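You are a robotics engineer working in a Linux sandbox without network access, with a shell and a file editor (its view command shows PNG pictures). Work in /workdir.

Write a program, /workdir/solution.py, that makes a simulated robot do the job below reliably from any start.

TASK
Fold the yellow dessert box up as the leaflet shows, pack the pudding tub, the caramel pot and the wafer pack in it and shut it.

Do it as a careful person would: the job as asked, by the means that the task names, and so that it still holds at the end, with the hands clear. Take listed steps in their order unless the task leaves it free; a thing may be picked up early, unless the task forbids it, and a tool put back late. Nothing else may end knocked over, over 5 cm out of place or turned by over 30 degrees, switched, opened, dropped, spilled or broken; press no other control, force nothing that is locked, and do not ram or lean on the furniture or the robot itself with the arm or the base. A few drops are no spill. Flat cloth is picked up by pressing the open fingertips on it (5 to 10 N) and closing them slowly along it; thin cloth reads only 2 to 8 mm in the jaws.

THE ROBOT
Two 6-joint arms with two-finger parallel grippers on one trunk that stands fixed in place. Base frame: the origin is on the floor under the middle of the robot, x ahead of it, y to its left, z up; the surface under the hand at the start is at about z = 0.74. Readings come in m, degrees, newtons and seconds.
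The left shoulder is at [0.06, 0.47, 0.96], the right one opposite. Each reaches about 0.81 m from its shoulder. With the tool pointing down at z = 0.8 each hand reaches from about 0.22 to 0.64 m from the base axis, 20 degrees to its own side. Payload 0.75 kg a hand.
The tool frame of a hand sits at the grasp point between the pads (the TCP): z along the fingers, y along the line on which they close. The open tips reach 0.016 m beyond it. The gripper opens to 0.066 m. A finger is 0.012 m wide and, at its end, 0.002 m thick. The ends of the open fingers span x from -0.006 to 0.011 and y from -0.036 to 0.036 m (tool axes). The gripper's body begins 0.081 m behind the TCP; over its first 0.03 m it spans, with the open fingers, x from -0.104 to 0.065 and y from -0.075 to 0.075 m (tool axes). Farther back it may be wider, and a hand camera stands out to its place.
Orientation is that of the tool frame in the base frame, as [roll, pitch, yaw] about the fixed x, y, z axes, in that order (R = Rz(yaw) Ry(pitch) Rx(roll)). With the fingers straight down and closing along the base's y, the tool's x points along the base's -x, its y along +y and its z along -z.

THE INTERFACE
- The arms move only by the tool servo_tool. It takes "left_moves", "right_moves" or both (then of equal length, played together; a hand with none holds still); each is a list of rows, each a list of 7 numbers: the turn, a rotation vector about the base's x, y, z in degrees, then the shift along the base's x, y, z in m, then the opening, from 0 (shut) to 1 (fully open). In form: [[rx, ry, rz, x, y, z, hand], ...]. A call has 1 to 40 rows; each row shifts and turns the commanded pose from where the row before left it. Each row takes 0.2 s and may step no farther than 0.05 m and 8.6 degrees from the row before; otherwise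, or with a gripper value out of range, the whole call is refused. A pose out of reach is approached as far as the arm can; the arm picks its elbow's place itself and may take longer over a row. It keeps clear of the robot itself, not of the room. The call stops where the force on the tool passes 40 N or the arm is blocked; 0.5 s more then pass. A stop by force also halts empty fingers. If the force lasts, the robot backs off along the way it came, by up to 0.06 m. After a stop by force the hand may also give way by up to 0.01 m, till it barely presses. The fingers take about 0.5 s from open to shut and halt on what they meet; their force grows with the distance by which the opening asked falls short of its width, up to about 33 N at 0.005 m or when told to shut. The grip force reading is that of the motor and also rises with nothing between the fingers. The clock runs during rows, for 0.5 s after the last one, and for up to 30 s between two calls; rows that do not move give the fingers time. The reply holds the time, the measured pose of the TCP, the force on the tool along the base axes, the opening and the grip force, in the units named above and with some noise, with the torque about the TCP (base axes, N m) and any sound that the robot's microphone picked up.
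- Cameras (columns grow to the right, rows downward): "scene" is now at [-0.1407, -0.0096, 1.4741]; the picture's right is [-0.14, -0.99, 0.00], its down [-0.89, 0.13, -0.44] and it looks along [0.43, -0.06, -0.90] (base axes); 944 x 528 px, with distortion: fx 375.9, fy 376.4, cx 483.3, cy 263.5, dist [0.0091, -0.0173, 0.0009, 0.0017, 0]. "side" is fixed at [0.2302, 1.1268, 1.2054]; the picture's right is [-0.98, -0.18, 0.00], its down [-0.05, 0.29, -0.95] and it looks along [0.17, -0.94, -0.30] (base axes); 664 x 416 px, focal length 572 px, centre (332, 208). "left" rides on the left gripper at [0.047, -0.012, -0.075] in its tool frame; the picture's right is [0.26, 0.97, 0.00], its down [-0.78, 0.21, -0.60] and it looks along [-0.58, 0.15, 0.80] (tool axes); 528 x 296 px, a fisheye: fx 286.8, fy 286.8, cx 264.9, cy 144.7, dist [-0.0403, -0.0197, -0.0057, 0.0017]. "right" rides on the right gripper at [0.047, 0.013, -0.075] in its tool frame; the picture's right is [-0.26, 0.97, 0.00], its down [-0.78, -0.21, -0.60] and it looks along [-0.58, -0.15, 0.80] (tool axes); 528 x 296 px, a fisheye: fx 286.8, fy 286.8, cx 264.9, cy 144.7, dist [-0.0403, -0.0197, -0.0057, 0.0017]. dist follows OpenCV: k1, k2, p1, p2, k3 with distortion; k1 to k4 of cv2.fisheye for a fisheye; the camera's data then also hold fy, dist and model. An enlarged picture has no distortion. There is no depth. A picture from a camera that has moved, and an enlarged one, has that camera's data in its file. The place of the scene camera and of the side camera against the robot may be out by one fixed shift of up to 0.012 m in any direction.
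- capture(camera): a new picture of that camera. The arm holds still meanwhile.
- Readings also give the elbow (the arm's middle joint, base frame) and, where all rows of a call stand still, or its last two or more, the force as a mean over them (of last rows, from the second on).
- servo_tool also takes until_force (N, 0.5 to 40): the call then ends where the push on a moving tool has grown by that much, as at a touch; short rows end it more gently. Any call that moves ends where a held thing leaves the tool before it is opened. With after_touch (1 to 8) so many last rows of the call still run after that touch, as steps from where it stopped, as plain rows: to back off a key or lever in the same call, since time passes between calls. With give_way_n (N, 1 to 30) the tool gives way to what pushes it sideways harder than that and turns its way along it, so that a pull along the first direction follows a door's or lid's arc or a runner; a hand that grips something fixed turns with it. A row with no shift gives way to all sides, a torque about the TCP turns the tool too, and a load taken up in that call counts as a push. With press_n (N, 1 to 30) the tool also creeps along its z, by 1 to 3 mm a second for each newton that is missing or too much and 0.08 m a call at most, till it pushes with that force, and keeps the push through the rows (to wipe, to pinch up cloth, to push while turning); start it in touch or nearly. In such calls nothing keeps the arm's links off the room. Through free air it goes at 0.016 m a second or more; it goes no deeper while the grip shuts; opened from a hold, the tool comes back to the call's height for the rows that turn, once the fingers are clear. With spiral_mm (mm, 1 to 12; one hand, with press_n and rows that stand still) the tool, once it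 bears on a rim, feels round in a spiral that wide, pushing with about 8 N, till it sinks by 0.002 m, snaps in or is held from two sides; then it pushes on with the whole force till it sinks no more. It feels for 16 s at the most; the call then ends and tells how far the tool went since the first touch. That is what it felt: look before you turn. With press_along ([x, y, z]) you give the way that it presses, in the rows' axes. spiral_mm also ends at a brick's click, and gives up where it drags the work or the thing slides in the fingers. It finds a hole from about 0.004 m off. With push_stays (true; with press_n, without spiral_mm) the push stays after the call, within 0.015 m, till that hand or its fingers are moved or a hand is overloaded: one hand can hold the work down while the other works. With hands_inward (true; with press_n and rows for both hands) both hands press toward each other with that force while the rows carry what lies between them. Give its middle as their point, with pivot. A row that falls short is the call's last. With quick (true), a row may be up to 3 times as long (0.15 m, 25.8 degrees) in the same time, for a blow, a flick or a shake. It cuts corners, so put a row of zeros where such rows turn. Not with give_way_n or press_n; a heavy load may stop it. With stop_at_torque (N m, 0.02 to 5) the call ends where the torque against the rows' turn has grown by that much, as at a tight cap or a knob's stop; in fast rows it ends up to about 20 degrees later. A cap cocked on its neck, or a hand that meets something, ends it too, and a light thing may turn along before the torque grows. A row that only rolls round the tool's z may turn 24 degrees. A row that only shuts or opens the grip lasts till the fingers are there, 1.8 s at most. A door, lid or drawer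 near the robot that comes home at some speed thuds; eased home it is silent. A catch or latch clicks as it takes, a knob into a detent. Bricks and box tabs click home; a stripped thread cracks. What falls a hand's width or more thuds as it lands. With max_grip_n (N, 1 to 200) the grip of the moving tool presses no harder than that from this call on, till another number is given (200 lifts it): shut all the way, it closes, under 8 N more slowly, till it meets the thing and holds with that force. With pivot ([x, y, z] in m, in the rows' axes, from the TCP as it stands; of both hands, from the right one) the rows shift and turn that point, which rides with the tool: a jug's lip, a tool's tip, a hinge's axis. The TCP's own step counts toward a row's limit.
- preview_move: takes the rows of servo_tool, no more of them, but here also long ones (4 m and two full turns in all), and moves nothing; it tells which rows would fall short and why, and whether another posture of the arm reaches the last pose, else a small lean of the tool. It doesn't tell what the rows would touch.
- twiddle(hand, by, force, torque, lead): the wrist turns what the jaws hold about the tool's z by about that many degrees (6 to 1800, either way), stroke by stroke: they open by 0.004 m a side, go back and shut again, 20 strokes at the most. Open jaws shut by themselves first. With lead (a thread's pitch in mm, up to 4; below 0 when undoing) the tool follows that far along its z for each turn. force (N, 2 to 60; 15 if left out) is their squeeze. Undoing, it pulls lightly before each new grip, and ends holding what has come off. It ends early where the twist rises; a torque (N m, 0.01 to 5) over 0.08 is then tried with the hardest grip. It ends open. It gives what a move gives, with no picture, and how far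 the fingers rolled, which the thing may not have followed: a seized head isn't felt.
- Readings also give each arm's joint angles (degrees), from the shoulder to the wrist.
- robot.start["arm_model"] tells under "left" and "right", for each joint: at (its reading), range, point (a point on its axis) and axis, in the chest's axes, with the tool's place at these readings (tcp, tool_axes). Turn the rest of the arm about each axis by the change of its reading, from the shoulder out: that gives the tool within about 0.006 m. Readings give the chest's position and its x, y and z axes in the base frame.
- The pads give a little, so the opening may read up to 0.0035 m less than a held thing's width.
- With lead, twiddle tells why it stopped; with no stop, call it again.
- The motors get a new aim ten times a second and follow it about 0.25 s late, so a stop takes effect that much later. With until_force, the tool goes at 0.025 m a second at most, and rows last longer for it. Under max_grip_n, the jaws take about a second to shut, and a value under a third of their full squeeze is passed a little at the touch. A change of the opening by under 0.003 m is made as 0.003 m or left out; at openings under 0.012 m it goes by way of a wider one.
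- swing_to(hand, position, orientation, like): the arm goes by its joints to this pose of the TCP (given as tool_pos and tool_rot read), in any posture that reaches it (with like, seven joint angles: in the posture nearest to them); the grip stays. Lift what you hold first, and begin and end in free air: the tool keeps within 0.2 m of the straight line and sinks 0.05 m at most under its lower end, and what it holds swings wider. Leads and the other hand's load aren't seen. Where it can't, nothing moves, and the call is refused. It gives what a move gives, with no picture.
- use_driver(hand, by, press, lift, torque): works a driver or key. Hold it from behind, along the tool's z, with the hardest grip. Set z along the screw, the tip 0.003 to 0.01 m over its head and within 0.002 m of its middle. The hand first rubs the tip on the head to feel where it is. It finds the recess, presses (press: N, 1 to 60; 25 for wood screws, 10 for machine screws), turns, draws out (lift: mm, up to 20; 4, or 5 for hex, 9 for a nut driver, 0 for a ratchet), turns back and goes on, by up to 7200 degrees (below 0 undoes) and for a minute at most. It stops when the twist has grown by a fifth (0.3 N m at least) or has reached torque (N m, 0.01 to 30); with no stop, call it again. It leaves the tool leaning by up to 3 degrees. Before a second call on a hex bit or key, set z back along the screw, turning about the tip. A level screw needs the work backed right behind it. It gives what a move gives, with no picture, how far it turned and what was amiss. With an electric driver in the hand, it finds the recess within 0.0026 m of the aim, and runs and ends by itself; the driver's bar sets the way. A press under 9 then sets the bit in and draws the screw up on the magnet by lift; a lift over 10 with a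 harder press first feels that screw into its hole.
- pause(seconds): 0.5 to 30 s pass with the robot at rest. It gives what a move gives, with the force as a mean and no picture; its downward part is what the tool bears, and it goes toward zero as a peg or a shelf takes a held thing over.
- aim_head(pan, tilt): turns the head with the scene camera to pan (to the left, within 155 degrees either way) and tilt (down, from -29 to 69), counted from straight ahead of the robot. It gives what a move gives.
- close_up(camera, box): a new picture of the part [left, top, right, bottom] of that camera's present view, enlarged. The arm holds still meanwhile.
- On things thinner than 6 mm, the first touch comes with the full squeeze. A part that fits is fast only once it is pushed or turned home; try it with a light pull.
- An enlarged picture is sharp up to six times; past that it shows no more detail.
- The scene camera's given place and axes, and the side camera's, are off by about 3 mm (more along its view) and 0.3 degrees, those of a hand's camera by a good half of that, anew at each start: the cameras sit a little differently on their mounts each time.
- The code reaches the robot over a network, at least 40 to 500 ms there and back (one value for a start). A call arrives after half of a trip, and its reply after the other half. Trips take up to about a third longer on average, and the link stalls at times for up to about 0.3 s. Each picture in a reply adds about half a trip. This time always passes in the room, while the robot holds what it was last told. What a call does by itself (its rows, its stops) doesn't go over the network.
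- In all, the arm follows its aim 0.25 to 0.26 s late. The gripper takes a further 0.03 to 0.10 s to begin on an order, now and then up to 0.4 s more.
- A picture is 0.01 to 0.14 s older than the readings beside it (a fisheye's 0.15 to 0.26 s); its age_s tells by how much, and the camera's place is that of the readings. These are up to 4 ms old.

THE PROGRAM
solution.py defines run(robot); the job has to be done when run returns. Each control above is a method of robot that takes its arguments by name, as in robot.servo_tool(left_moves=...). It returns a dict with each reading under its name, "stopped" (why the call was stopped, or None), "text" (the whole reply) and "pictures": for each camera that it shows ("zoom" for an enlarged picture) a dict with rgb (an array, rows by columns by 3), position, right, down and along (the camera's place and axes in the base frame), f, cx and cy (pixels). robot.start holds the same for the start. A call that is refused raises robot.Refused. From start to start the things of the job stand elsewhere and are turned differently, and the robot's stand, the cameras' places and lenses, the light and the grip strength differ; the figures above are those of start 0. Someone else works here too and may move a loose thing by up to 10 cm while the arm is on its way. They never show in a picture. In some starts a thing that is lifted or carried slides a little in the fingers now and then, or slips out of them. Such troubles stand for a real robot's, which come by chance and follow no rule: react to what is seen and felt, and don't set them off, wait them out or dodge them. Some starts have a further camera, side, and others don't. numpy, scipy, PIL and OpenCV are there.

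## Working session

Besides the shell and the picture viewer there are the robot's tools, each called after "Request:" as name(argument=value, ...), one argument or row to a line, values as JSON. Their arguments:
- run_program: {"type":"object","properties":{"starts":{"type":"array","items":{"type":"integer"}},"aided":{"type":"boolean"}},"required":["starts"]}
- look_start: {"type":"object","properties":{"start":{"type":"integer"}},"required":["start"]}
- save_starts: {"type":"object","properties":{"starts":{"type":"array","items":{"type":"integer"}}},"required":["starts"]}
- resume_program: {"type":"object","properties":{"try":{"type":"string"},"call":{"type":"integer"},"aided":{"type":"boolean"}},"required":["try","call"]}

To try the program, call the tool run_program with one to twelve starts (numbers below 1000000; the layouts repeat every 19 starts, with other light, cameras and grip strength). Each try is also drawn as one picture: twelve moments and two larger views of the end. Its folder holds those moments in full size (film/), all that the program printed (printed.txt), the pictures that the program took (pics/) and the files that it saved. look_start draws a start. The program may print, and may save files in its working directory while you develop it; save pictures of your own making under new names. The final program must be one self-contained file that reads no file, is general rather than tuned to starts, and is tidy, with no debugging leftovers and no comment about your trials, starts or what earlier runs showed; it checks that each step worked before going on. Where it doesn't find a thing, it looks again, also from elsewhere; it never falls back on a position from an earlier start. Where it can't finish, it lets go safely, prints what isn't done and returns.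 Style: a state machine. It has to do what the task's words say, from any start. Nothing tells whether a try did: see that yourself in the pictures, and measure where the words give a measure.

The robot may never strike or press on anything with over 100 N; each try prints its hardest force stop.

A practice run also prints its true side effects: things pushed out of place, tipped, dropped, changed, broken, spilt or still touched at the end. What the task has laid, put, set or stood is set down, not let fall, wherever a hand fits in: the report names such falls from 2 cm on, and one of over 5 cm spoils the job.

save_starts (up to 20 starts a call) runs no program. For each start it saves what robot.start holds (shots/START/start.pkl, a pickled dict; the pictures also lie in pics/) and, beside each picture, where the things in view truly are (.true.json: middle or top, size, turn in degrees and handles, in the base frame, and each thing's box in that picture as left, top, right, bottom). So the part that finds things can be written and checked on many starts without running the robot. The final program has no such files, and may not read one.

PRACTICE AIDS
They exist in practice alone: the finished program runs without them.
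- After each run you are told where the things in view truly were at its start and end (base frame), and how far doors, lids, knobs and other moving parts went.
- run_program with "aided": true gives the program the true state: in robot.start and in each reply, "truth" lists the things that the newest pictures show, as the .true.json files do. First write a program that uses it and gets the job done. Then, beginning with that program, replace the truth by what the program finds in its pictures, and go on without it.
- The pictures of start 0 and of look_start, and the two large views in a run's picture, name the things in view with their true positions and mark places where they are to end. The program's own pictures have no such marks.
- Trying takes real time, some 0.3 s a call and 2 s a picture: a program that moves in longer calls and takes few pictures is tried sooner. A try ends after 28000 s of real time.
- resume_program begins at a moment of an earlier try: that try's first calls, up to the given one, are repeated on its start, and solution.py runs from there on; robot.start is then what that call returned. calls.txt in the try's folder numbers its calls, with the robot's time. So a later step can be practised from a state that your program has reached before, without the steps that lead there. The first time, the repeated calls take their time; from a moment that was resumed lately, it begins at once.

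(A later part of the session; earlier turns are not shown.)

Request:
run_program(
  starts=[233,234,235,236,237,238,239,240,241,242,243,244],
)

```text
start 233: the program ran to its end; ended at 1150 s after 514 calls; force stops 0; side effects: none; picture: runs/117_start233/film.png
truly, at the start (base frame, m): yellow dessert box middle [0.395, -0.222, 0.757], turned -180.0 degrees; pudding tub middle [0.412, 0.211, 0.765], turned 1.0 degrees; yellow dessert box inside top [0.395, -0.224, 0.759], turned -180.0 degrees; caramel pot middle [0.408, 0.004, 0.772], turned 91.0 degrees; wafer pack middle [0.351, -0.005, 0.772], turned -97.0 degrees; yellow dessert box back wall middle [0.396, -0.313, 0.757], turned to -0.0 degrees (shut 90.0, open 0.0); yellow dessert box lid middle [0.397, -0.399, 0.757], turned to 0.0 degrees (shut 90.0, open 0.0); yellow dessert box left back ear middle [0.511, -0.312, 0.757], turned to 0.0 degrees (shut 90.0, open 0.0); yellow dessert box left lid wing middle [0.502, -0.401, 0.757], turned to 0.0 degrees (shut 90.0, open 0.0); yellow dessert box lid flap middle [0.397, -0.48, 0.757], turned to 0.0 degrees (shut 90.0, open 0.0); white prep board middle [0.395, -0.224, 0.748], turned -90.0 degrees; yellow dessert box right lid wing middle [0.292, -0.402, 0.757], turned to 0.0 degrees (shut 90.0, open 0.0); yellow dessert box right back ear middle [0.28, -0.314, 0.757], turned to 0.0 degrees (shut 90.0, open 0.0); yellow dessert box left side middle [0.511, -0.221, 0.757], turned to 0.0 degrees (shut 90.0, open 0.0); yellow dessert box right side middle [0.279, -0.223, 0.757], turned to 0.0 degrees (shut 90.0, open 0.0); yellow dessert box front wall middle [0.394, -0.132, 0.757], turned to -0.0 degrees (shut 90.0, open 0.0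)
truly, at the end (base frame, m): yellow dessert box middle [0.386, 0.001, 0.757], turned -179.0 degrees; pudding tub middle [0.337, -0.002, 0.775], turned 8.0 degrees; caramel pot middle [0.384, -0.021, 0.775], turned 125.0 degrees; wafer pack middle [0.431, -0.013, 0.775], turned -87.0 degrees; white prep board middle [0.395, -0.224, 0.748], turned -90.0 degrees; yellow dessert box wall top middle [0.385, 0.065, 0.806], turned to 82.1 degrees (shut 90.0, open 0.0); yellow dessert box right back ear middle [0.322, -0.063, 0.782], turned to 90.2 degrees (shut 90.0, open 0.0); yellow dessert box right front ear middle [0.322, 0.064, 0.782], turned to 89.6 degrees (shut 90.0, open 0.0); yellow dessert box front wall middle [0.385, 0.068, 0.782], turned to 89.5 degrees (shut 90.0, open 0.0); yellow dessert box back wall middle [0.387, -0.066, 0.782], turned to 87.6 degrees (shut 90.0, open 0.0); yellow dessert box inner wall middle [0.385, 0.061, 0.783], turned to 97.0 degrees (shut 90.0, open 0.0); yellow dessert box lid flap middle [0.385, 0.056, 0.781], turned to 85.1 degrees (shut 90.0, open 0.0); yellow dessert box left front ear middle [0.447, 0.066, 0.782], turned to 89.6 degrees (shut 90.0, open 0.0); yellow dessert box left back ear middle [0.451, -0.061, 0.782], turned to 90.2 degrees (shut 90.0, open 0.0)
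truly, parts that move: yellow dessert box back wall turns from 90 (shut) to 0 (open) degrees: -0 at the start, -3.3 to 90.7 on the way, 87.6 at the end; yellow dessert box lid turns from 90 (shut) to 0 (open) degrees: 0 at the start, -0.2 to 94.6 on the way, 94.6 at the end; yellow dessert box left back ear turns from 90 (shut) to 0 (open) degrees: 0 at the start, -21.7 to 172 on the way, 90.2 at the end; yellow dessert box left lid wing turns from 90 (shut) to 0 (open) degrees: 0 at the start, 0 to 172 on the way, 91.4 at the end; yellow dessert box lid flap turns from 90 (shut) to 0 (open) degrees: 0 at the start, -18.7 to 134.7 on the way, 85.1 at the end; yellow dessert box right lid wing turns from 90 (shut) to 0 (open) degrees: 0 at the start, 0 to 172 on the way, 91.8 at the end; yellow dessert box right back ear turns from 90 (shut) to 0 (open) degrees: 0 at the start, -31 to 170.6 on the way, 90.2 at the end; yellow dessert box left side turns from 90 (shut) to 0 (open) degrees: 0 at the start, 0 to 144.6 on the way, 89.8 at the end
The box is folded, packed and shut.

start 234: the program ran to its end; ended at 1235 s after 468 calls; force stops 0; side effects: none; picture: runs/117_start234/film.png
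truly, at the start (base frame, m): yellow dessert box middle [0.497, -0.063, 0.757], turned -180.0 degrees; pudding tub middle [0.426, 0.154, 0.772], turned -130.0 degrees; yellow dessert box inside top [0.497, -0.064, 0.759], turned -180.0 degrees; caramel pot middle [0.588, 0.296, 0.772], turned 57.0 degrees; wafer pack middle [0.445, 0.28, 0.772], turned -143.0 degrees; yellow dessert box right side middle [0.381, -0.063, 0.757], turned to 0.0 degrees (shut 90.0, open 0.0); yellow dessert box right front ear middle [0.381, 0.029, 0.757], turned to -0.0 degrees (shut 90.0, open 0.0); yellow dessert box right back ear middle [0.382, -0.153, 0.757], turned to 0.0 degrees (shut 90.0, open 0.0); white prep board middle [0.497, -0.064, 0.748], turned -90.0 degrees; yellow dessert box front wall middle [0.496, 0.028, 0.757], turned to -0.0 degrees (shut 90.0, open 0.0); yellow dessert box back wall middle [0.497, -0.153, 0.757], turned to -0.0 degrees (shut 90.0, open 0.0); yellow dessert box wall top middle [0.496, 0.056, 0.757], turned to -0.0 degrees (shut 90.0, open 0.0); yellow dessert box right lid wing middle [0.392, -0.242, 0.757], turned to 0.0 degrees (shut 90.0, open 0.0); yellow dessert box inner wall middle [0.496, 0.083, 0.757], turned to 0.0 degrees (shut 90.0, open 0.0); yellow dessert box lid middle [0.497, -0.239, 0.757], turned to 0.0 degrees (shut 90.0, open 0.0); yellow dessert box left side middle [0.612, -0.062, 0.757], turned to 0.0 degrees (shut 90.0, open 0.0)
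truly, at the end (base frame, m): yellow dessert box middle [0.423, 0.029, 0.757], turned -179.0 degrees; pudding tub middle [0.372, 0.021, 0.775], turned -129.0 degrees; yellow dessert box inside top [0.423, 0.027, 0.759], turned -179.0 degrees; caramel pot middle [0.422, 0.001, 0.775], turned 59.0 degrees; wafer pack middle [0.469, 0.016, 0.775], turned -87.0 degrees; yellow dessert box wall top middle [0.422, 0.092, 0.806], turned to 79.9 degrees (shut 90.0, open 0.0); yellow dessert box right front ear middle [0.36, 0.091, 0.782], turned to 89.6 degrees (shut 90.0, open 0.0); yellow dessert box front wall middle [0.422, 0.095, 0.782], turned to 89.5 degrees (shut 90.0, open 0.0); yellow dessert box inner wall middle [0.422, 0.088, 0.783], turned to 99.2 degrees (shut 90.0, open 0.0); yellow dessert box lid flap middle [0.422, 0.084, 0.779], turned to 84.3 degrees (shut 90.0, open 0.0); yellow dessert box left front ear middle [0.484, 0.093, 0.782], turned to 89.6 degrees (shut 90.0, open 0.0); yellow dessert box right back ear middle [0.36, -0.036, 0.782], turned to 89.8 degrees (shut 90.0, open 0.0)
truly, parts that move: yellow dessert box right side turns from 90 (shut) to 0 (open) degrees: 0 at the start, -0.6 to 145.8 on the way, 89.8 at the end; yellow dessert box right front ear turns from 90 (shut) to 0 (open) degrees: -0 at the start, -25.2 to 145.5 on the way, 89.6 at the end; yellow dessert box right back ear turns from 90 (shut) to 0 (open) degrees: 0 at the start, -25.2 to 172 on the way, 89.8 at the end; yellow dessert box front wall turns from 90 (shut) to 0 (open) degrees: -0 at the start, -0 to 91.3 on the way, 89.5 at the end; yellow dessert box back wall turns from 90 (shut) to 0 (open) degrees: -0 at the start, -3.2 to 90.7 on the way, 87.6 at the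 end; yellow dessert box wall top turns from 90 (shut) to 0 (open) degrees: -0 at the start, -0 to 96.6 on the way, 79.9 at the end; yellow dessert box right lid wing turns from 90 (shut) to 0 (open) degrees: 0 at the start, 0 to 172 on the way, 92.6 at the end; yellow dessert box inner wall turns from 90 (shut) to 0 (open) degrees: 0 at the start, 0 to 108.9 on the way, 99.2 at the end
The box is folded, packed and shut.

start 235: the program ran to its end; ended at 1204 s after 499 calls; force stops 0; side effects: none; picture: runs/117_start235/film.png
truly, at the start (base frame, m): yellow dessert box middle [0.432, -0.17, 0.757], turned -179.0 degrees; pudding tub middle [0.285, 0.152, 0.772], turned 169.0 degrees; yellow dessert box inside top [0.432, -0.171, 0.759], turned -179.0 degrees; caramel pot middle [0.552, 0.053, 0.772], turned -151.0 degrees; wafer pack middle [0.37, 0.185, 0.772], turned -141.0 degrees; yellow dessert box right front ear middle [0.316, -0.078, 0.757], turned to -0.0 degrees (shut 90.0, open 0.0); yellow dessert box right side middle [0.316, -0.171, 0.757], turned to 0.0 degrees (shut 90.0, open 0.0); yellow dessert box right back ear middle [0.317, -0.261, 0.757], turned to 0.0 degrees (shut 90.0, open 0.0); yellow dessert box front wall middle [0.431, -0.079, 0.757], turned to -0.0 degrees (shut 90.0, open 0.0); yellow dessert box wall top middle [0.431, -0.052, 0.757], turned to -0.0 degrees (shut 90.0, open 0.0); yellow dessert box inner wall middle [0.431, -0.025, 0.757], turned to 0.0 degrees (shut 90.0, open 0.0); white prep board middle [0.432, -0.171, 0.748], turned -89.0 degrees; yellow dessert box back wall middle [0.433, -0.26, 0.757], turned to -0.0 degrees (shut 90.0, open 0.0); yellow dessert box right lid wing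 middle [0.329, -0.35, 0.757], turned to 0.0 degrees (shut 90.0, open 0.0); yellow dessert box lid middle [0.434, -0.346, 0.757], turned to 0.0 degrees (shut 90.0, open 0.0); yellow dessert box left front ear middle [0.547, -0.076, 0.757], turned to -0.0 degrees (shut 90.0, open 0.0)
truly, at the end (base frame, m): yellow dessert box middle [0.396, 0.0, 0.757], turned -180.0 degrees; pudding tub middle [0.345, -0.002, 0.775], turned 137.0 degrees; yellow dessert box inside top [0.396, -0.002, 0.759], turned -180.0 degrees; caramel pot middle [0.396, -0.024, 0.775], turned -150.0 degrees; wafer pack middle [0.442, -0.009, 0.775], turned -88.0 degrees; white prep board middle [0.432, -0.171, 0.748], turned -89.0 degrees; yellow dessert box right back ear middle [0.332, -0.064, 0.782], turned to 89.8 degrees (shut 90.0, open 0.0); yellow dessert box wall top middle [0.395, 0.063, 0.806], turned to 83.5 degrees (shut 90.0, open 0.0); yellow dessert box back wall middle [0.396, -0.068, 0.782], turned to 87.5 degrees (shut 90.0, open 0.0); yellow dessert box right front ear middle [0.333, 0.063, 0.782], turned to 89.6 degrees (shut 90.0, open 0.0); yellow dessert box front wall middle [0.395, 0.067, 0.782], turned to 89.4 degrees (shut 90.0, open 0.0); yellow dessert box inner wall middle [0.395, 0.06, 0.783], turned to 95.6 degrees (shut 90.0, open 0.0); yellow dessert box lid flap middle [0.395, 0.055, 0.783], turned to 85.9 degrees (shut 90.0, open 0.0); yellow dessert box left back ear middle [0.461, -0.063, 0.782], turned to 90.0 degrees (shut 90.0, open 0.0); yellow dessert box left front ear middle [0.458, 0.064, 0.782], turned to 89.6 degrees (shut 90.0, open 0.0)
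truly, parts that move: yellow dessert box right front ear turns from 90 (shut) to 0 (open) degrees: -0 at the start, -25.4 to 138.1 on the way, 89.6 at the end; yellow dessert box right side turns from 90 (shut) to 0 (open) degrees: 0 at the start, 0 to 145.9 on the way, 89.8 at the end; yellow dessert box right back ear turns from 90 (shut) to 0 (open) degrees: 0 at the start, -25.3 to 170.1 on the way, 89.8 at the end; yellow dessert box front wall turns from 90 (shut) to 0 (open) degrees: -0 at the start, -0 to 90.9 on the way, 89.4 at the end; yellow dessert box wall top turns from 90 (shut) to 0 (open) degrees: -0 at the start, -0 to 96.7 on the way, 83.5 at the end; yellow dessert box inner wall turns from 90 (shut) to 0 (open) degrees: 0 at the start, 0 to 109.2 on the way, 95.6 at the end; yellow dessert box back wall turns from 90 (shut) to 0 (open) degrees: -0 at the start, -3.4 to 90.7 on the way, 87.5 at the end; yellow dessert box right lid wing turns from 90 (shut) to 0 (open) degrees: 0 at the start, -0.6 to 172 on the way, 94.2 at the end
The box is folded, packed and shut.

start 236: the program ran to its end; ended at 1036 s after 438 calls; force stops 0; side effects: none; picture: runs/117_start236/film.png
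truly, at the start (base frame, m): yellow dessert box middle [0.44, -0.095, 0.757], turned -180.0 degrees; pudding tub middle [0.312, 0.216, 0.772], turned -112.0 degrees; yellow dessert box inside top [0.44, -0.097, 0.759], turned -180.0 degrees; caramel pot middle [0.404, 0.122, 0.772], turned 0.0 degrees; wafer pack middle [0.429, 0.258, 0.772], turned -105.0 degrees; yellow dessert box right side middle [0.325, -0.096, 0.757], turned to 0.0 degrees (shut 90.0, open 0.0); yellow dessert box right front ear middle [0.324, -0.003, 0.757], turned to -0.0 degrees (shut 90.0, open 0.0); yellow dessert box front wall middle [0.44, -0.004, 0.757], turned to -0.0 degrees (shut 90.0, open 0.0); white prep board middle [0.44, -0.097, 0.748], turned -90.0 degrees; yellow dessert box right back ear middle [0.325, -0.186, 0.757], turned to 0.0 degrees (shut 90.0, open 0.0); yellow dessert box wall top middle [0.44, 0.023, 0.757], turned to -0.0 degrees (shut 90.0, open 0.0); yellow dessert box inner wall middle [0.439, 0.05, 0.757], turned to 0.0 degrees (shut 90.0, open 0.0); yellow dessert box back wall middle [0.441, -0.186, 0.757], turned to -0.0 degrees (shut 90.0, open 0.0); yellow dessert box right lid wing middle [0.336, -0.275, 0.757], turned to 0.0 degrees (shut 90.0, open 0.0); yellow dessert box left side middle [0.556, -0.094, 0.757], turned to 0.0 degrees (shut 90.0, open 0.0); yellow dessert box left front ear middle [0.555, -0.002, 0.757], turned to -0.0 degrees (shut 90.0, open 0.0)
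truly, at the end (base frame, m): yellow dessert box middle [0.393, 0.006, 0.757], turned 180.0 degrees; pudding tub middle [0.342, -0.002, 0.775], turned -113.0 degrees; yellow dessert box inside top [0.393, 0.005, 0.759], turned 180.0 degrees; caramel pot middle [0.391, -0.025, 0.775], turned 0.0 degrees; wafer pack middle [0.436, -0.007, 0.775], turned -89.0 degrees; yellow dessert box wall top middle [0.393, 0.07, 0.806], turned to 87.4 degrees (shut 90.0, open 0.0); yellow dessert box right front ear middle [0.33, 0.07, 0.782], turned to 89.6 degrees (shut 90.0, open 0.0); yellow dessert box front wall middle [0.393, 0.073, 0.782], turned to 89.4 degrees (shut 90.0, open 0.0); yellow dessert box inner wall middle [0.393, 0.066, 0.782], turned to 91.8 degrees (shut 90.0, open 0.0); white prep board middle [0.44, -0.096, 0.748], turned -90.0 degrees; yellow dessert box right back ear middle [0.328, -0.057, 0.782], turned to 89.4 degrees (shut 90.0, open 0.0); yellow dessert box lid flap middle [0.393, 0.061, 0.781], turned to 84.9 degrees (shut 90.0, open 0.0); yellow dessert box back wall middle [0.393, -0.061, 0.782], turned to 87.5 degrees (shut 90.0, open 0.0); yellow dessert box left front ear middle [0.455, 0.07, 0.782], turned to 89.6 degrees (shut 90.0, open 0.0)
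truly, parts that move: yellow dessert box right side turns from 90 (shut) to 0 (open) degrees: 0 at the start, 0 to 145.7 on the way, 89.7 at the end; yellow dessert box right front ear turns from 90 (shut) to 0 (open) degrees: -0 at the start, -25 to 139 on the way, 89.6 at the end; yellow dessert box front wall turns from 90 (shut) to 0 (open) degrees: -0 at the start, -0 to 90.7 on the way, 89.4 at the end; yellow dessert box right back ear turns from 90 (shut) to 0 (open) degrees: 0 at the start, -25 to 169.8 on the way, 89.4 at the end; yellow dessert box wall top turns from 90 (shut) to 0 (open) degrees: -0 at the start, -0 to 96.4 on the way, 87.4 at the end; yellow dessert box inner wall turns from 90 (shut) to 0 (open) degrees: 0 at the start, 0 to 109.7 on the way, 91.8 at the end; yellow dessert box back wall turns from 90 (shut) to 0 (open) degrees: -0 at the start, -3.2 to 90.7 on the way, 87.5 at the end; yellow dessert box right lid wing turns from 90 (shut) to 0 (open) degrees: 0 at the start, -0.2 to 172 on the way, 92.8 at the end
The box is folded, packed and shut.

start 237: the program ran to its end; ended at 1101 s after 460 calls; force stops 0; side effects: none; picture: runs/117_start237/film.png
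truly, at the start (base frame, m): yellow dessert box middle [0.4, -0.078, 0.757], turned 180.0 degrees; pudding tub middle [0.28, 0.188, 0.772], turned 103.0 degrees; yellow dessert box inside top [0.4, -0.08, 0.759], turned 180.0 degrees; caramel pot middle [0.554, 0.21, 0.772], turned -40.0 degrees; wafer pack middle [0.472, 0.264, 0.772], turned -11.0 degrees; yellow dessert box inner wall middle [0.4, 0.067, 0.757], turned to 0.0 degrees (shut 90.0, open 0.0); yellow dessert box right side middle [0.284, -0.078, 0.757], turned to 0.0 degrees (shut 90.0, open 0.0); yellow dessert box wall top middle [0.4, 0.04, 0.757], turned to -0.0 degrees (shut 90.0, open 0.0); yellow dessert box right front ear middle [0.284, 0.014, 0.757], turned to -0.0 degrees (shut 90.0, open 0.0); yellow dessert box right back ear middle [0.285, -0.169, 0.757], turned to 0.0 degrees (shut 90.0, open 0.0); yellow dessert box front wall middle [0.4, 0.012, 0.757], turned to -0.0 degrees (shut 90.0, open 0.0); white prep board middle [0.4, -0.08, 0.748], turned -90.0 degrees; yellow dessert box back wall middle [0.4, -0.169, 0.757], turned to -0.0 degrees (shut 90.0, open 0.0); yellow dessert box right lid wing middle [0.295, -0.257, 0.757], turned to 0.0 degrees (shut 90.0, open 0.0); yellow dessert box left front ear middle [0.516, 0.014, 0.757], turned to -0.0 degrees (shut 90.0, open 0.0); yellow dessert box lid middle [0.4, -0.255, 0.757], turned to 0.0 degrees (shut 90.0, open 0.0)
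truly, at the end (base frame, m): yellow dessert box middle [0.384, 0.0, 0.757], turned -179.0 degrees; pudding tub middle [0.331, -0.006, 0.775], turned 104.0 degrees; yellow dessert box inside top [0.385, -0.001, 0.759], turned -179.0 degrees; caramel pot middle [0.384, -0.029, 0.775], turned -38.0 degrees; wafer pack middle [0.432, -0.014, 0.775], turned 93.0 degrees; yellow dessert box wall top middle [0.383, 0.064, 0.806], turned to 82.5 degrees (shut 90.0, open 0.0); yellow dessert box right front ear middle [0.321, 0.062, 0.782], turned to 89.6 degrees (shut 90.0, open 0.0); yellow dessert box right back ear middle [0.321, -0.064, 0.782], turned to 90.2 degrees (shut 90.0, open 0.0); yellow dessert box front wall middle [0.383, 0.067, 0.782], turned to 89.4 degrees (shut 90.0, open 0.0); yellow dessert box back wall middle [0.386, -0.067, 0.782], turned to 87.5 degrees (shut 90.0, open 0.0); yellow dessert box inner wall middle [0.383, 0.06, 0.783], turned to 96.6 degrees (shut 90.0, open 0.0); white prep board middle [0.4, -0.079, 0.748], turned -90.0 degrees; yellow dessert box lid flap middle [0.383, 0.055, 0.783], turned to 85.7 degrees (shut 90.0, open 0.0); yellow dessert box left front ear middle [0.445, 0.065, 0.782], turned to 89.6 degrees (shut 90.0, open 0.0); yellow dessert box left back ear middle [0.451, -0.061, 0.782], turned to 90.2 degrees (shut 90.0, open 0.0)
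truly, parts that move: yellow dessert box inner wall turns from 90 (shut) to 0 (open) degrees: 0 at the start, 0 to 109.2 on the way, 96.6 at the end; yellow dessert box right side turns from 90 (shut) to 0 (open) degrees: 0 at the start, 0 to 147.4 on the way, 89.7 at the end; yellow dessert box wall top turns from 90 (shut) to 0 (open) degrees: -0 at the start, -0 to 96.8 on the way, 82.5 at the end; yellow dessert box right front ear turns from 90 (shut) to 0 (open) degrees: -0 at the start, -29 to 142.1 on the way, 89.6 at the end; yellow dessert box right back ear turns from 90 (shut) to 0 (open) degrees: 0 at the start, -29 to 171 on the way, 90.2 at the end; yellow dessert box front wall turns from 90 (shut) to 0 (open) degrees: -0 at the start, -0 to 91.1 on the way, 89.4 at the end; yellow dessert box back wall turns from 90 (shut) to 0 (open) degrees: -0 at the start, -3.3 to 90.7 on the way, 87.5 at the end; yellow dessert box right lid wing turns from 90 (shut) to 0 (open) degrees: 0 at the start, -0.1 to 172 on the way, 92.4 at the end
The box is folded, packed and shut.

start 238: the program ran to its end; ended at 1283 s after 506 calls; force stops 0; side effects: none; picture: runs/117_start238/film.png
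truly, at the start (base frame, m): yellow dessert box middle [0.432, -0.169, 0.757], turned -179.0 degrees; pudding tub middle [0.414, 0.085, 0.772], turned 38.0 degrees; yellow dessert box inside top [0.432, -0.171, 0.759], turned -179.0 degrees; caramel pot middle [0.585, 0.138, 0.772], turned -140.0 degrees; wafer pack middle [0.466, 0.186, 0.772], turned 133.0 degrees; yellow dessert box right side middle [0.316, -0.171, 0.757], turned to 0.0 degrees (shut 90.0, open 0.0); white prep board middle [0.432, -0.171, 0.748], turned -89.0 degrees; yellow dessert box back wall middle [0.433, -0.26, 0.757], turned to -0.0 degrees (shut 90.0, open 0.0); yellow dessert box right back ear middle [0.317, -0.261, 0.757], turned to 0.0 degrees (shut 90.0, open 0.0); yellow dessert box front wall middle [0.431, -0.079, 0.757], turned to -0.0 degrees (shut 90.0, open 0.0); yellow dessert box right front ear middle [0.315, -0.078, 0.757], turned to -0.0 degrees (shut 90.0, open 0.0); yellow dessert box wall top middle [0.431, -0.051, 0.757], turned to -0.0 degrees (shut 90.0, open 0.0); yellow dessert box inner wall middle [0.43, -0.024, 0.757], turned to 0.0 degrees (shut 90.0, open 0.0); yellow dessert box left side middle [0.547, -0.168, 0.757], turned to 0.0 degrees (shut 90.0, open 0.0); yellow dessert box lid middle [0.434, -0.346, 0.757], turned to 0.0 degrees (shut 90.0, open 0.0); yellow dessert box right lid wing middle [0.329, -0.35, 0.757], turned to 0.0 degrees (shut 90.0, open 0.0)
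truly, at the end (base frame, m): yellow dessert box middle [0.396, 0.002, 0.757], turned -178.0 degrees; pudding tub middle [0.344, -0.003, 0.775], turned 40.0 degrees; yellow dessert box inside top [0.396, 0.001, 0.759], turned -178.0 degrees; caramel pot middle [0.398, -0.025, 0.775], turned -140.0 degrees; wafer pack middle [0.441, -0.003, 0.775], turned 95.0 degrees; white prep board middle [0.432, -0.17, 0.748], turned -89.0 degrees; yellow dessert box wall top middle [0.395, 0.066, 0.806], turned to 87.8 degrees (shut 90.0, open 0.0); yellow dessert box right back ear middle [0.334, -0.062, 0.782], turned to 90.4 degrees (shut 90.0, open 0.0); yellow dessert box right front ear middle [0.332, 0.064, 0.782], turned to 89.6 degrees (shut 90.0, open 0.0); yellow dessert box front wall middle [0.395, 0.069, 0.782], turned to 89.4 degrees (shut 90.0, open 0.0); yellow dessert box back wall middle [0.398, -0.065, 0.782], turned to 87.6 degrees (shut 90.0, open 0.0); yellow dessert box inner wall middle [0.395, 0.062, 0.782], turned to 91.4 degrees (shut 90.0, open 0.0); yellow dessert box lid flap middle [0.395, 0.058, 0.782], turned to 85.4 degrees (shut 90.0, open 0.0); yellow dessert box left front ear middle [0.457, 0.067, 0.782], turned to 89.6 degrees (shut 90.0, open 0.0)
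truly, parts that move: yellow dessert box right side turns from 90 (shut) to 0 (open) degrees: 0 at the start, 0 to 148 on the way, 89.8 at the end; yellow dessert box back wall turns from 90 (shut) to 0 (open) degrees: -0 at the start, -3.5 to 90.6 on the way, 87.6 at the end; yellow dessert box right back ear turns from 90 (shut) to 0 (open) degrees: 0 at the start, -30.9 to 170.6 on the way, 90.4 at the end; yellow dessert box front wall turns from 90 (shut) to 0 (open) degrees: -0 at the start, -0 to 91.1 on the way, 89.4 at the end; yellow dessert box right front ear turns from 90 (shut) to 0 (open) degrees: -0 at the start, -30.9 to 141.5 on the way, 89.6 at the end; yellow dessert box wall top turns from 90 (shut) to 0 (open) degrees: -0 at the start, -0 to 96.7 on the way, 87.8 at the end; yellow dessert box inner wall turns from 90 (shut) to 0 (open) degrees: 0 at the start, 0 to 109.4 on the way, 91.4 at the end; yellow dessert box left side turns from 90 (shut) to 0 (open) degrees: 0 at the start, 0 to 145.5 on the way, 89.8 at the end
The box is folded, packed and shut.

start 239: the program ran to its end; ended at 1263 s after 480 calls; force stops 0; side effects: none; picture: runs/117_start239/film.png
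truly, at the start (base frame, m): yellow dessert box middle [0.4, -0.128, 0.757], turned -180.0 degrees; pudding tub middle [0.362, 0.103, 0.772], turned 132.0 degrees; yellow dessert box inside top [0.4, -0.13, 0.759], turned -180.0 degrees; caramel pot middle [0.455, 0.245, 0.772], turned 68.0 degrees; wafer pack middle [0.348, 0.205, 0.772], turned 177.0 degrees; white prep board middle [0.4, -0.13, 0.748], turned -90.0 degrees; yellow dessert box back wall middle [0.4, -0.219, 0.757], turned to -0.0 degrees (shut 90.0, open 0.0); yellow dessert box front wall middle [0.4, -0.037, 0.757], turned to -0.0 degrees (shut 90.0, open 0.0); yellow dessert box right side middle [0.284, -0.128, 0.757], turned to 0.0 degrees (shut 90.0, open 0.0); yellow dessert box left side middle [0.516, -0.128, 0.757], turned to 0.0 degrees (shut 90.0, open 0.0); yellow dessert box right back ear middle [0.285, -0.218, 0.757], turned to 0.0 degrees (shut 90.0, open 0.0); yellow dessert box wall top middle [0.4, -0.01, 0.757], turned to -0.0 degrees (shut 90.0, open 0.0); yellow dessert box right front ear middle [0.284, -0.036, 0.757], turned to -0.0 degrees (shut 90.0, open 0.0); yellow dessert box left back ear middle [0.516, -0.218, 0.757], turned to 0.0 degrees (shut 90.0, open 0.0); yellow dessert box inner wall middle [0.4, 0.017, 0.757], turned to 0.0 degrees (shut 90.0, open 0.0); yellow dessert box left front ear middle [0.516, -0.036, 0.757], turned to -0.0 degrees (shut 90.0, open 0.0)
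truly, at the end (base frame, m): yellow dessert box middle [0.4, 0.017, 0.757], turned -178.0 degrees; pudding tub middle [0.352, 0.006, 0.775], turned 135.0 degrees; yellow dessert box inside top [0.4, 0.015, 0.759], turned -178.0 degrees; caramel pot middle [0.403, -0.015, 0.775], turned 70.0 degrees; wafer pack middle [0.449, 0.003, 0.775], turned -86.0 degrees; white prep board middle [0.4, -0.129, 0.748], turned -90.0 degrees; yellow dessert box wall top middle [0.398, 0.08, 0.806], turned to 80.3 degrees (shut 90.0, open 0.0); yellow dessert box right front ear middle [0.335, 0.078, 0.782], turned to 89.6 degrees (shut 90.0, open 0.0); yellow dessert box front wall middle [0.397, 0.084, 0.782], turned to 89.5 degrees (shut 90.0, open 0.0); yellow dessert box inner wall middle [0.398, 0.077, 0.783], turned to 98.8 degrees (shut 90.0, open 0.0); yellow dessert box lid flap middle [0.398, 0.072, 0.785], turned to 86.6 degrees (shut 90.0, open 0.0); yellow dessert box left front ear middle [0.46, 0.083, 0.782], turned to 89.6 degrees (shut 90.0, open 0.0); yellow dessert box right back ear middle [0.338, -0.049, 0.782], turned to 89.5 degrees (shut 90.0, open 0.0); yellow dessert box back wall middle [0.403, -0.051, 0.782], turned to 87.4 degrees (shut 90.0, open 0.0)
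truly, parts that move: yellow dessert box back wall turns from 90 (shut) to 0 (open) degrees: -0 at the start, -3.4 to 90.7 on the way, 87.4 at the end; yellow dessert box front wall turns from 90 (shut) to 0 (open) degrees: -0 at the start, -0 to 91.1 on the way, 89.5 at the end; yellow dessert box right side turns from 90 (shut) to 0 (open) degrees: 0 at the start, 0 to 146.2 on the way, 89.8 at the end; yellow dessert box left side turns from 90 (shut) to 0 (open) degrees: 0 at the start, 0 to 143.8 on the way, 89.8 at the end; yellow dessert box right back ear turns from 90 (shut) to 0 (open) degrees: 0 at the start, -26.3 to 170 on the way, 89.5 at the end; yellow dessert box wall top turns from 90 (shut) to 0 (open) degrees: -0 at the start, -0 to 96.6 on the way, 80.3 at the end; yellow dessert box right front ear turns from 90 (shut) to 0 (open) degrees: -0 at the start, -26.4 to 142.5 on the way, 89.6 at the end; yellow dessert box left back ear turns from 90 (shut) to 0 (open) degrees: 0 at the start, -19.6 to 172 on the way, 94.2 at the end
The box is folded, packed and shut.

start 240: the program ran to its end; ended at 1217 s after 518 calls; force stops 0; side effects: none; picture: runs/117_start240/film.png
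truly, at the start (base frame, m): yellow dessert box middle [0.441, -0.172, 0.757], turned -179.0 degrees; pudding tub middle [0.348, 0.203, 0.772], turned -140.0 degrees; yellow dessert box inside top [0.441, -0.174, 0.759], turned -179.0 degrees; caramel pot middle [0.367, 0.082, 0.772], turned -20.0 degrees; wafer pack middle [0.286, 0.111, 0.772], turned 85.0 degrees; yellow dessert box right side middle [0.325, -0.174, 0.757], turned to 0.0 degrees (shut 90.0, open 0.0); yellow dessert box right front ear middle [0.324, -0.081, 0.757], turned to -0.0 degrees (shut 90.0, open 0.0); yellow dessert box right back ear middle [0.327, -0.264, 0.757], turned to 0.0 degrees (shut 90.0, open 0.0); white prep board middle [0.441, -0.174, 0.748], turned -89.0 degrees; yellow dessert box front wall middle [0.44, -0.081, 0.757], turned to -0.0 degrees (shut 90.0, open 0.0); yellow dessert box back wall middle [0.443, -0.263, 0.757], turned to -0.0 degrees (shut 90.0, open 0.0); yellow dessert box wall top middle [0.439, -0.054, 0.757], turned to -0.0 degrees (shut 90.0, open 0.0); yellow dessert box inner wall middle [0.439, -0.027, 0.757], turned to 0.0 degrees (shut 90.0, open 0.0); yellow dessert box right lid wing middle [0.339, -0.353, 0.757], turned to 0.0 degrees (shut 90.0, open 0.0); yellow dessert box lid middle [0.444, -0.348, 0.757], turned to 0.0 degrees (shut 90.0, open 0.0); yellow dessert box left side middle [0.557, -0.17, 0.757], turned to 0.0 degrees (shut 90.0, open 0.0)
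truly, at the end (base frame, m): yellow dessert box middle [0.391, 0.015, 0.757], turned -178.0 degrees; pudding tub middle [0.34, 0.006, 0.775], turned -136.0 degrees; caramel pot middle [0.389, -0.011, 0.775], turned -18.0 degrees; wafer pack middle [0.44, 0.002, 0.775], turned 93.0 degrees; white prep board middle [0.441, -0.173, 0.748], turned -89.0 degrees; yellow dessert box wall top middle [0.389, 0.078, 0.806], turned to 86.0 degrees (shut 90.0, open 0.0); yellow dessert box right front ear middle [0.327, 0.076, 0.782], turned to 89.6 degrees (shut 90.0, open 0.0); yellow dessert box front wall middle [0.389, 0.081, 0.782], turned to 89.4 degrees (shut 90.0, open 0.0); yellow dessert box inner wall middle [0.389, 0.074, 0.782], turned to 93.1 degrees (shut 90.0, open 0.0); yellow dessert box lid flap middle [0.39, 0.07, 0.782], turned to 85.6 degrees (shut 90.0, open 0.0); yellow dessert box left front ear middle [0.452, 0.08, 0.782], turned to 89.6 degrees (shut 90.0, open 0.0); yellow dessert box right back ear middle [0.329, -0.05, 0.782], turned to 90.3 degrees (shut 90.0, open 0.0); yellow dessert box back wall middle [0.393, -0.053, 0.782], turned to 87.6 degrees (shut 90.0, open 0.0)
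truly, parts that move: yellow dessert box right side turns from 90 (shut) to 0 (open) degrees: 0 at the start, 0 to 145.4 on the way, 89.8 at the end; yellow dessert box right front ear turns from 90 (shut) to 0 (open) degrees: -0 at the start, -24.1 to 146 on the way, 89.6 at the end; yellow dessert box right back ear turns from 90 (shut) to 0 (open) degrees: 0 at the start, -24 to 171.1 on the way, 90.3 at the end; yellow dessert box front wall turns from 90 (shut) to 0 (open) degrees: -0 at the start, -0 to 91.3 on the way, 89.4 at the end; yellow dessert box back wall turns from 90 (shut) to 0 (open) degrees: -0 at the start, -3.3 to 90.7 on the way, 87.6 at the end; yellow dessert box wall top turns from 90 (shut) to 0 (open) degrees: -0 at the start, -0 to 96.6 on the way, 86 at the end; yellow dessert box inner wall turns from 90 (shut) to 0 (open) degrees: 0 at the start, 0 to 109.4 on the way, 93.1 at the end; yellow dessert box right lid wing turns from 90 (shut) to 0 (open) degrees: 0 at the start, 0 to 172 on the way, 92.2 at the end
The box is folded, packed and shut.

start 241: the program ran to its end; ended at 1089 s after 476 calls; force stops 0; side effects: none; picture: runs/117_start241/film.png
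truly, at the start (base frame, m): yellow dessert box middle [0.45, -0.278, 0.757], turned 180.0 degrees; pudding tub middle [0.402, 0.113, 0.772], turned -178.0 degrees; yellow dessert box inside top [0.45, -0.28, 0.759], turned 180.0 degrees; caramel pot middle [0.507, 0.073, 0.772], turned -94.0 degrees; wafer pack middle [0.548, 0.0, 0.772], turned -50.0 degrees; yellow dessert box back wall middle [0.45, -0.369, 0.757], turned to -0.0 degrees (shut 90.0, open 0.0); yellow dessert box lid middle [0.45, -0.455, 0.757], turned to 0.0 degrees (shut 90.0, open 0.0); yellow dessert box left back ear middle [0.565, -0.369, 0.757], turned to 0.0 degrees (shut 90.0, open 0.0); white prep board middle [0.45, -0.28, 0.748], turned -90.0 degrees; yellow dessert box left lid wing middle [0.555, -0.457, 0.757], turned to 0.0 degrees (shut 90.0, open 0.0); yellow dessert box left side middle [0.566, -0.278, 0.757], turned to 0.0 degrees (shut 90.0, open 0.0); yellow dessert box right back ear middle [0.335, -0.369, 0.757], turned to 0.0 degrees (shut 90.0, open 0.0); yellow dessert box right lid wing middle [0.345, -0.457, 0.757], turned to 0.0 degrees (shut 90.0, open 0.0); yellow dessert box lid flap middle [0.45, -0.536, 0.757], turned to 0.0 degrees (shut 90.0, open 0.0); yellow dessert box right side middle [0.334, -0.278, 0.757], turned to 0.0 degrees (shut 90.0, open 0.0); yellow dessert box front wall middle [0.45, -0.188, 0.757], turned to -0.0 degrees (shut 90.0, open 0.0)
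truly, at the end (base frame, m): yellow dessert box middle [0.388, 0.003, 0.757], turned -179.0 degrees; pudding tub middle [0.337, -0.002, 0.775], turned -178.0 degrees; yellow dessert box inside top [0.388, 0.001, 0.759], turned -179.0 degrees; caramel pot middle [0.389, -0.022, 0.775], turned -94.0 degrees; wafer pack middle [0.435, -0.011, 0.775], turned -90.0 degrees; white prep board middle [0.45, -0.28, 0.748], turned -90.0 degrees; yellow dessert box wall top middle [0.387, 0.066, 0.806], turned to 83.9 degrees (shut 90.0, open 0.0); yellow dessert box right front ear middle [0.325, 0.065, 0.782], turned to 89.6 degrees (shut 90.0, open 0.0); yellow dessert box front wall middle [0.387, 0.07, 0.782], turned to 89.4 degrees (shut 90.0, open 0.0); yellow dessert box right back ear middle [0.324, -0.061, 0.782], turned to 89.8 degrees (shut 90.0, open 0.0); yellow dessert box back wall middle [0.389, -0.065, 0.782], turned to 87.6 degrees (shut 90.0, open 0.0); yellow dessert box inner wall middle [0.387, 0.063, 0.783], turned to 95.2 degrees (shut 90.0, open 0.0); yellow dessert box lid flap middle [0.387, 0.058, 0.781], turned to 85.2 degrees (shut 90.0, open 0.0); yellow dessert box left front ear middle [0.45, 0.067, 0.782], turned to 89.6 degrees (shut 90.0, open 0.0); yellow dessert box left back ear middle [0.454, -0.059, 0.782], turned to 89.9 degrees (shut 90.0, open 0.0)
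truly, parts that move: yellow dessert box back wall turns from 90 (shut) to 0 (open) degrees: -0 at the start, -3.6 to 90.7 on the way, 87.6 at the end; yellow dessert box lid turns from 90 (shut) to 0 (open) degrees: 0 at the start, -0.2 to 94.5 on the way, 94.5 at the end; yellow dessert box left back ear turns from 90 (shut) to 0 (open) degrees: 0 at the start, -25.8 to 172 on the way, 89.9 at the end; yellow dessert box left lid wing turns from 90 (shut) to 0 (open) degrees: 0 at the start, 0 to 172 on the way, 91.8 at the end; yellow dessert box left side turns from 90 (shut) to 0 (open) degrees: 0 at the start, 0 to 146.2 on the way, 89.8 at the end; yellow dessert box right back ear turns from 90 (shut) to 0 (open) degrees: 0 at the start, -26.6 to 170.6 on the way, 89.8 at the end; yellow dessert box right lid wing turns from 90 (shut) to 0 (open) degrees: 0 at the start, 0 to 172 on the way, 94.1 at the end; yellow dessert box lid flap turns from 90 (shut) to 0 (open) degrees: 0 at the start, -9.8 to 130 on the way, 85.2 at the end
The box is folded, packed and shut.

start 242: the program ran to its end; ended at 1200 s after 500 calls; force stops 0; side effects: none; picture: runs/117_start242/film.png
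truly, at the start (base frame, m): yellow dessert box middle [0.387, -0.207, 0.757], turned -178.0 degrees; pudding tub middle [0.462, 0.164, 0.772], turned -69.0 degrees; yellow dessert box inside top [0.387, -0.209, 0.759], turned -178.0 degrees; caramel pot middle [0.346, 0.167, 0.772], turned 179.0 degrees; wafer pack middle [0.324, 0.101, 0.772], turned -173.0 degrees; white prep board middle [0.387, -0.209, 0.748], turned -88.0 degrees; yellow dessert box back wall middle [0.39, -0.298, 0.757], turned to -0.0 degrees (shut 90.0, open 0.0); yellow dessert box right side middle [0.272, -0.21, 0.757], turned to 0.0 degrees (shut 90.0, open 0.0); yellow dessert box front wall middle [0.385, -0.116, 0.757], turned to -0.0 degrees (shut 90.0, open 0.0); yellow dessert box wall top middle [0.384, -0.089, 0.757], turned to -0.0 degrees (shut 90.0, open 0.0); yellow dessert box right back ear middle [0.275, -0.301, 0.757], turned to 0.0 degrees (shut 90.0, open 0.0); yellow dessert box right front ear middle [0.269, -0.118, 0.757], turned to -0.0 degrees (shut 90.0, open 0.0); yellow dessert box left side middle [0.503, -0.203, 0.757], turned to 0.0 degrees (shut 90.0, open 0.0); yellow dessert box inner wall middle [0.383, -0.062, 0.757], turned to 0.0 degrees (shut 90.0, open 0.0); yellow dessert box left back ear middle [0.505, -0.294, 0.757], turned to 0.0 degrees (shut 90.0, open 0.0); yellow dessert box left front ear middle [0.5, -0.111, 0.757], turned to -0.0 degrees (shut 90.0, open 0.0)
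truly, at the end (base frame, m): yellow dessert box middle [0.388, 0.004, 0.757], turned 180.0 degrees; pudding tub middle [0.34, 0.002, 0.775], turned -69.0 degrees; yellow dessert box inside top [0.388, 0.002, 0.759], turned 180.0 degrees; caramel pot middle [0.386, -0.021, 0.775], turned 179.0 degrees; wafer pack middle [0.433, -0.008, 0.775], turned -89.0 degrees; white prep board middle [0.387, -0.208, 0.748], turned -88.0 degrees; yellow dessert box wall top middle [0.389, 0.068, 0.806], turned to 88.9 degrees (shut 90.0, open 0.0); yellow dessert box right front ear middle [0.326, 0.068, 0.782], turned to 89.6 degrees (shut 90.0, open 0.0); yellow dessert box right back ear middle [0.324, -0.059, 0.782], turned to 90.2 degrees (shut 90.0, open 0.0); yellow dessert box back wall middle [0.388, -0.063, 0.782], turned to 87.6 degrees (shut 90.0, open 0.0); yellow dessert box front wall middle [0.389, 0.071, 0.782], turned to 89.4 degrees (shut 90.0, open 0.0); yellow dessert box inner wall middle [0.389, 0.064, 0.782], turned to 90.3 degrees (shut 90.0, open 0.0); yellow dessert box lid flap middle [0.389, 0.059, 0.782], turned to 85.4 degrees (shut 90.0, open 0.0); yellow dessert box left front ear middle [0.451, 0.067, 0.782], turned to 89.6 degrees (shut 90.0, open 0.0); yellow dessert box left back ear middle [0.453, -0.059, 0.782], turned to 90.3 degrees (shut 90.0, open 0.0)
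truly, parts that move: yellow dessert box back wall turns from 90 (shut) to 0 (open) degrees: -0 at the start, -3.3 to 90.7 on the way, 87.6 at the end; yellow dessert box right side turns from 90 (shut) to 0 (open) degrees: 0 at the start, 0 to 147.6 on the way, 89.8 at the end; yellow dessert box front wall turns from 90 (shut) to 0 (open) degrees: -0 at the start, -0 to 91.1 on the way, 89.4 at the end; yellow dessert box wall top turns from 90 (shut) to 0 (open) degrees: -0 at the start, -0 to 96.7 on the way, 88.9 at the end; yellow dessert box right back ear turns from 90 (shut) to 0 (open) degrees: 0 at the start, -29.5 to 170.1 on the way, 90.2 at the end; yellow dessert box right front ear turns from 90 (shut) to 0 (open) degrees: -0 at the start, -29.5 to 142.7 on the way, 89.6 at the end; yellow dessert box left side turns from 90 (shut) to 0 (open) degrees: 0 at the start, 0 to 144.4 on the way, 89.8 at the end; yellow dessert box inner wall turns from 90 (shut) to 0 (open) degrees: 0 at the start, 0 to 110.5 on the way, 90.3 at the end
The box is folded, packed and shut.

start 243: the program ran to its end; ended at 1029 s after 450 calls; force stops 0; side effects: none; picture: runs/117_start243/film.png
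truly, at the start (base frame, m): yellow dessert box middle [0.443, 0.005, 0.757], turned -180.0 degrees; pudding tub middle [0.447, 0.232, 0.772], turned 92.0 degrees; yellow dessert box inside top [0.443, 0.004, 0.759], turned -180.0 degrees; caramel pot middle [0.326, 0.236, 0.772], turned 46.0 degrees; wafer pack middle [0.515, 0.339, 0.772], turned 1.0 degrees; yellow dessert box right back ear middle [0.328, -0.086, 0.757], turned to 0.0 degrees (shut 90.0, open 0.0); yellow dessert box right side middle [0.327, 0.005, 0.757], turned to 0.0 degrees (shut 90.0, open 0.0); yellow dessert box back wall middle [0.443, -0.085, 0.757], turned to -0.0 degrees (shut 90.0, open 0.0); white prep board middle [0.443, 0.004, 0.748], turned -90.0 degrees; yellow dessert box right lid wing middle [0.339, -0.174, 0.757], turned to 0.0 degrees (shut 90.0, open 0.0); yellow dessert box right front ear middle [0.326, 0.097, 0.757], turned to -0.0 degrees (shut 90.0, open 0.0); yellow dessert box lid middle [0.444, -0.171, 0.757], turned to 0.0 degrees (shut 90.0, open 0.0); yellow dessert box front wall middle [0.442, 0.096, 0.757], turned to -0.0 degrees (shut 90.0, open 0.0); yellow dessert box wall top middle [0.442, 0.124, 0.757], turned to -0.0 degrees (shut 90.0, open 0.0); yellow dessert box left back ear middle [0.559, -0.084, 0.757], turned to 0.0 degrees (shut 90.0, open 0.0); yellow dessert box left side middle [0.558, 0.006, 0.757], turned to 0.0 degrees (shut 90.0, open 0.0)
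truly, at the end (base frame, m): yellow dessert box middle [0.394, 0.006, 0.757], turned -179.0 degrees; pudding tub middle [0.345, -0.001, 0.775], turned 93.0 degrees; yellow dessert box inside top [0.395, 0.005, 0.759], turned -179.0 degrees; caramel pot middle [0.398, -0.023, 0.775], turned 47.0 degrees; wafer pack middle [0.442, -0.005, 0.775], turned 91.0 degrees; yellow dessert box wall top middle [0.393, 0.07, 0.806], turned to 83.5 degrees (shut 90.0, open 0.0); yellow dessert box right front ear middle [0.331, 0.068, 0.782], turned to 89.6 degrees (shut 90.0, open 0.0); yellow dessert box front wall middle [0.393, 0.073, 0.782], turned to 89.4 degrees (shut 90.0, open 0.0); yellow dessert box inner wall middle [0.393, 0.066, 0.783], turned to 95.6 degrees (shut 90.0, open 0.0); yellow dessert box right back ear middle [0.331, -0.058, 0.782], turned to 89.4 degrees (shut 90.0, open 0.0); yellow dessert box lid flap middle [0.393, 0.061, 0.784], turned to 86.1 degrees (shut 90.0, open 0.0); yellow dessert box back wall middle [0.396, -0.061, 0.782], turned to 87.5 degrees (shut 90.0, open 0.0); yellow dessert box left front ear middle [0.456, 0.071, 0.782], turned to 89.6 degrees (shut 90.0, open 0.0)
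truly, parts that move: yellow dessert box right back ear turns from 90 (shut) to 0 (open) degrees: 0 at the start, -25.4 to 169.8 on the way, 89.4 at the end; yellow dessert box right side turns from 90 (shut) to 0 (open) degrees: 0 at the start, 0 to 145.9 on the way, 89.8 at the end; yellow dessert box back wall turns from 90 (shut) to 0 (open) degrees: -0 at the start, -3.4 to 90.7 on the way, 87.5 at the end; yellow dessert box right lid wing turns from 90 (shut) to 0 (open) degrees: 0 at the start, 0 to 172 on the way, 92.6 at the end; yellow dessert box right front ear turns from 90 (shut) to 0 (open) degrees: -0 at the start, -25.5 to 141.6 on the way, 89.6 at the end; yellow dessert box lid turns from 90 (shut) to 0 (open) degrees: 0 at the start, -0.5 to 93.6 on the way, 93.6 at the end; yellow dessert box front wall turns from 90 (shut) to 0 (open) degrees: -0 at the start, -0 to 90.8 on the way, 89.4 at the end; yellow dessert box wall top turns from 90 (shut) to 0 (open) degrees: -0 at the start, -0 to 96.6 on the way, 83.5 at the end
The box is folded, packed and shut.

start 244: the program ran to its end; ended at 1401 s after 651 calls; force stops 0; side effects: none; picture: runs/117_start244/film.png
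truly, at the start (base frame, m): yellow dessert box middle [0.441, -0.11, 0.757], turned 180.0 degrees; pudding tub middle [0.354, 0.209, 0.772], turned 73.0 degrees; yellow dessert box inside top [0.441, -0.112, 0.759], turned 180.0 degrees; caramel pot middle [0.569, 0.117, 0.772], turned -13.0 degrees; wafer pack middle [0.552, 0.214, 0.772], turned 165.0 degrees; yellow dessert box right side middle [0.325, -0.109, 0.757], turned to 0.0 degrees (shut 90.0, open 0.0); yellow dessert box right back ear middle [0.325, -0.2, 0.757], turned to 0.0 degrees (shut 90.0, open 0.0); yellow dessert box right front ear middle [0.326, -0.017, 0.757], turned to -0.0 degrees (shut 90.0, open 0.0); yellow dessert box back wall middle [0.441, -0.201, 0.757], turned to -0.0 degrees (shut 90.0, open 0.0); white prep board middle [0.441, -0.112, 0.748], turned -90.0 degrees; yellow dessert box right lid wing middle [0.335, -0.289, 0.757], turned to 0.0 degrees (shut 90.0, open 0.0); yellow dessert box inner wall middle [0.442, 0.035, 0.757], turned to 0.0 degrees (shut 90.0, open 0.0); yellow dessert box front wall middle [0.441, -0.019, 0.757], turned to -0.0 degrees (shut 90.0, open 0.0); yellow dessert box lid middle [0.44, -0.286, 0.757], turned to 0.0 degrees (shut 90.0, open 0.0); yellow dessert box wall top middle [0.441, 0.008, 0.757], turned to -0.0 degrees (shut 90.0, open 0.0); yellow dessert box left side middle [0.557, -0.11, 0.757], turned to 0.0 degrees (shut 90.0, open 0.0)
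truly, at the end (base frame, m): yellow dessert box middle [0.393, 0.001, 0.757], turned -180.0 degrees; pudding tub middle [0.344, -0.002, 0.775], turned 73.0 degrees; yellow dessert box inside top [0.393, -0.001, 0.759], turned -180.0 degrees; caramel pot middle [0.392, -0.023, 0.775], turned -14.0 degrees; wafer pack middle [0.439, -0.017, 0.775], turned -89.0 degrees; yellow dessert box lid flap middle [0.394, -0.176, 0.899], turned to 55.2 degrees (shut 90.0, open 0.0); yellow dessert box right lid wing middle [0.308, -0.132, 0.846], turned to 94.1 degrees (shut 90.0, open 0.0); yellow dessert box lid middle [0.394, -0.144, 0.832], turned to 17.8 degrees (shut 90.0, open 0.0); yellow dessert box left lid wing middle [0.48, -0.132, 0.846], turned to 93.5 degrees (shut 90.0, open 0.0); white prep board middle [0.441, -0.111, 0.748], turned -90.0 degrees; yellow dessert box back wall middle [0.394, -0.086, 0.771], turned to 33.8 degrees (shut 90.0, open 0.0); yellow dessert box wall top middle [0.393, 0.064, 0.806], turned to 85.4 degrees (shut 90.0, open 0.0); yellow dessert box right back ear middle [0.329, -0.062, 0.782], turned to 91.1 degrees (shut 90.0, open 0.0); yellow dessert box right front ear middle [0.33, 0.064, 0.782], turned to 89.6 degrees (shut 90.0, open 0.0); yellow dessert box front wall middle [0.393, 0.068, 0.782], turned to 89.4 degrees (shut 90.0, open 0.0); yellow dessert box inner wall middle [0.393, 0.061, 0.782], turned to 93.7 degrees (shut 90.0, open 0.0)
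truly, parts that move: yellow dessert box right side turns from 90 (shut) to 0 (open) degrees: 0 at the start, 0 to 145 on the way, 89 at the end; yellow dessert box right back ear turns from 90 (shut) to 0 (open) degrees: 0 at the start, -23 to 169.6 on the way, 91.1 at the end; yellow dessert box right front ear turns from 90 (shut) to 0 (open) degrees: -0 at the start, -23 to 140.9 on the way, 89.6 at the end; yellow dessert box back wall turns from 90 (shut) to 0 (open) degrees: -0 at the start, -3.4 to 84.5 on the way, 33.8 at the end; yellow dessert box right lid wing turns from 90 (shut) to 0 (open) degrees: 0 at the start, -0.6 to 172 on the way, 94.1 at the end; yellow dessert box inner wall turns from 90 (shut) to 0 (open) degrees: 0 at the start, 0 to 109.5 on the way, 93.7 at the end; yellow dessert box front wall turns from 90 (shut) to 0 (open) degrees: -0 at the start, -0 to 91 on the way, 89.4 at the end; yellow dessert box lid turns from 90 (shut) to 0 (open) degrees: 0 at the start, -0.1 to 42.4 on the way, 17.8 at the end
Not done: pack and all that follows (6 tries to pack the wafer pack were not enough).
```

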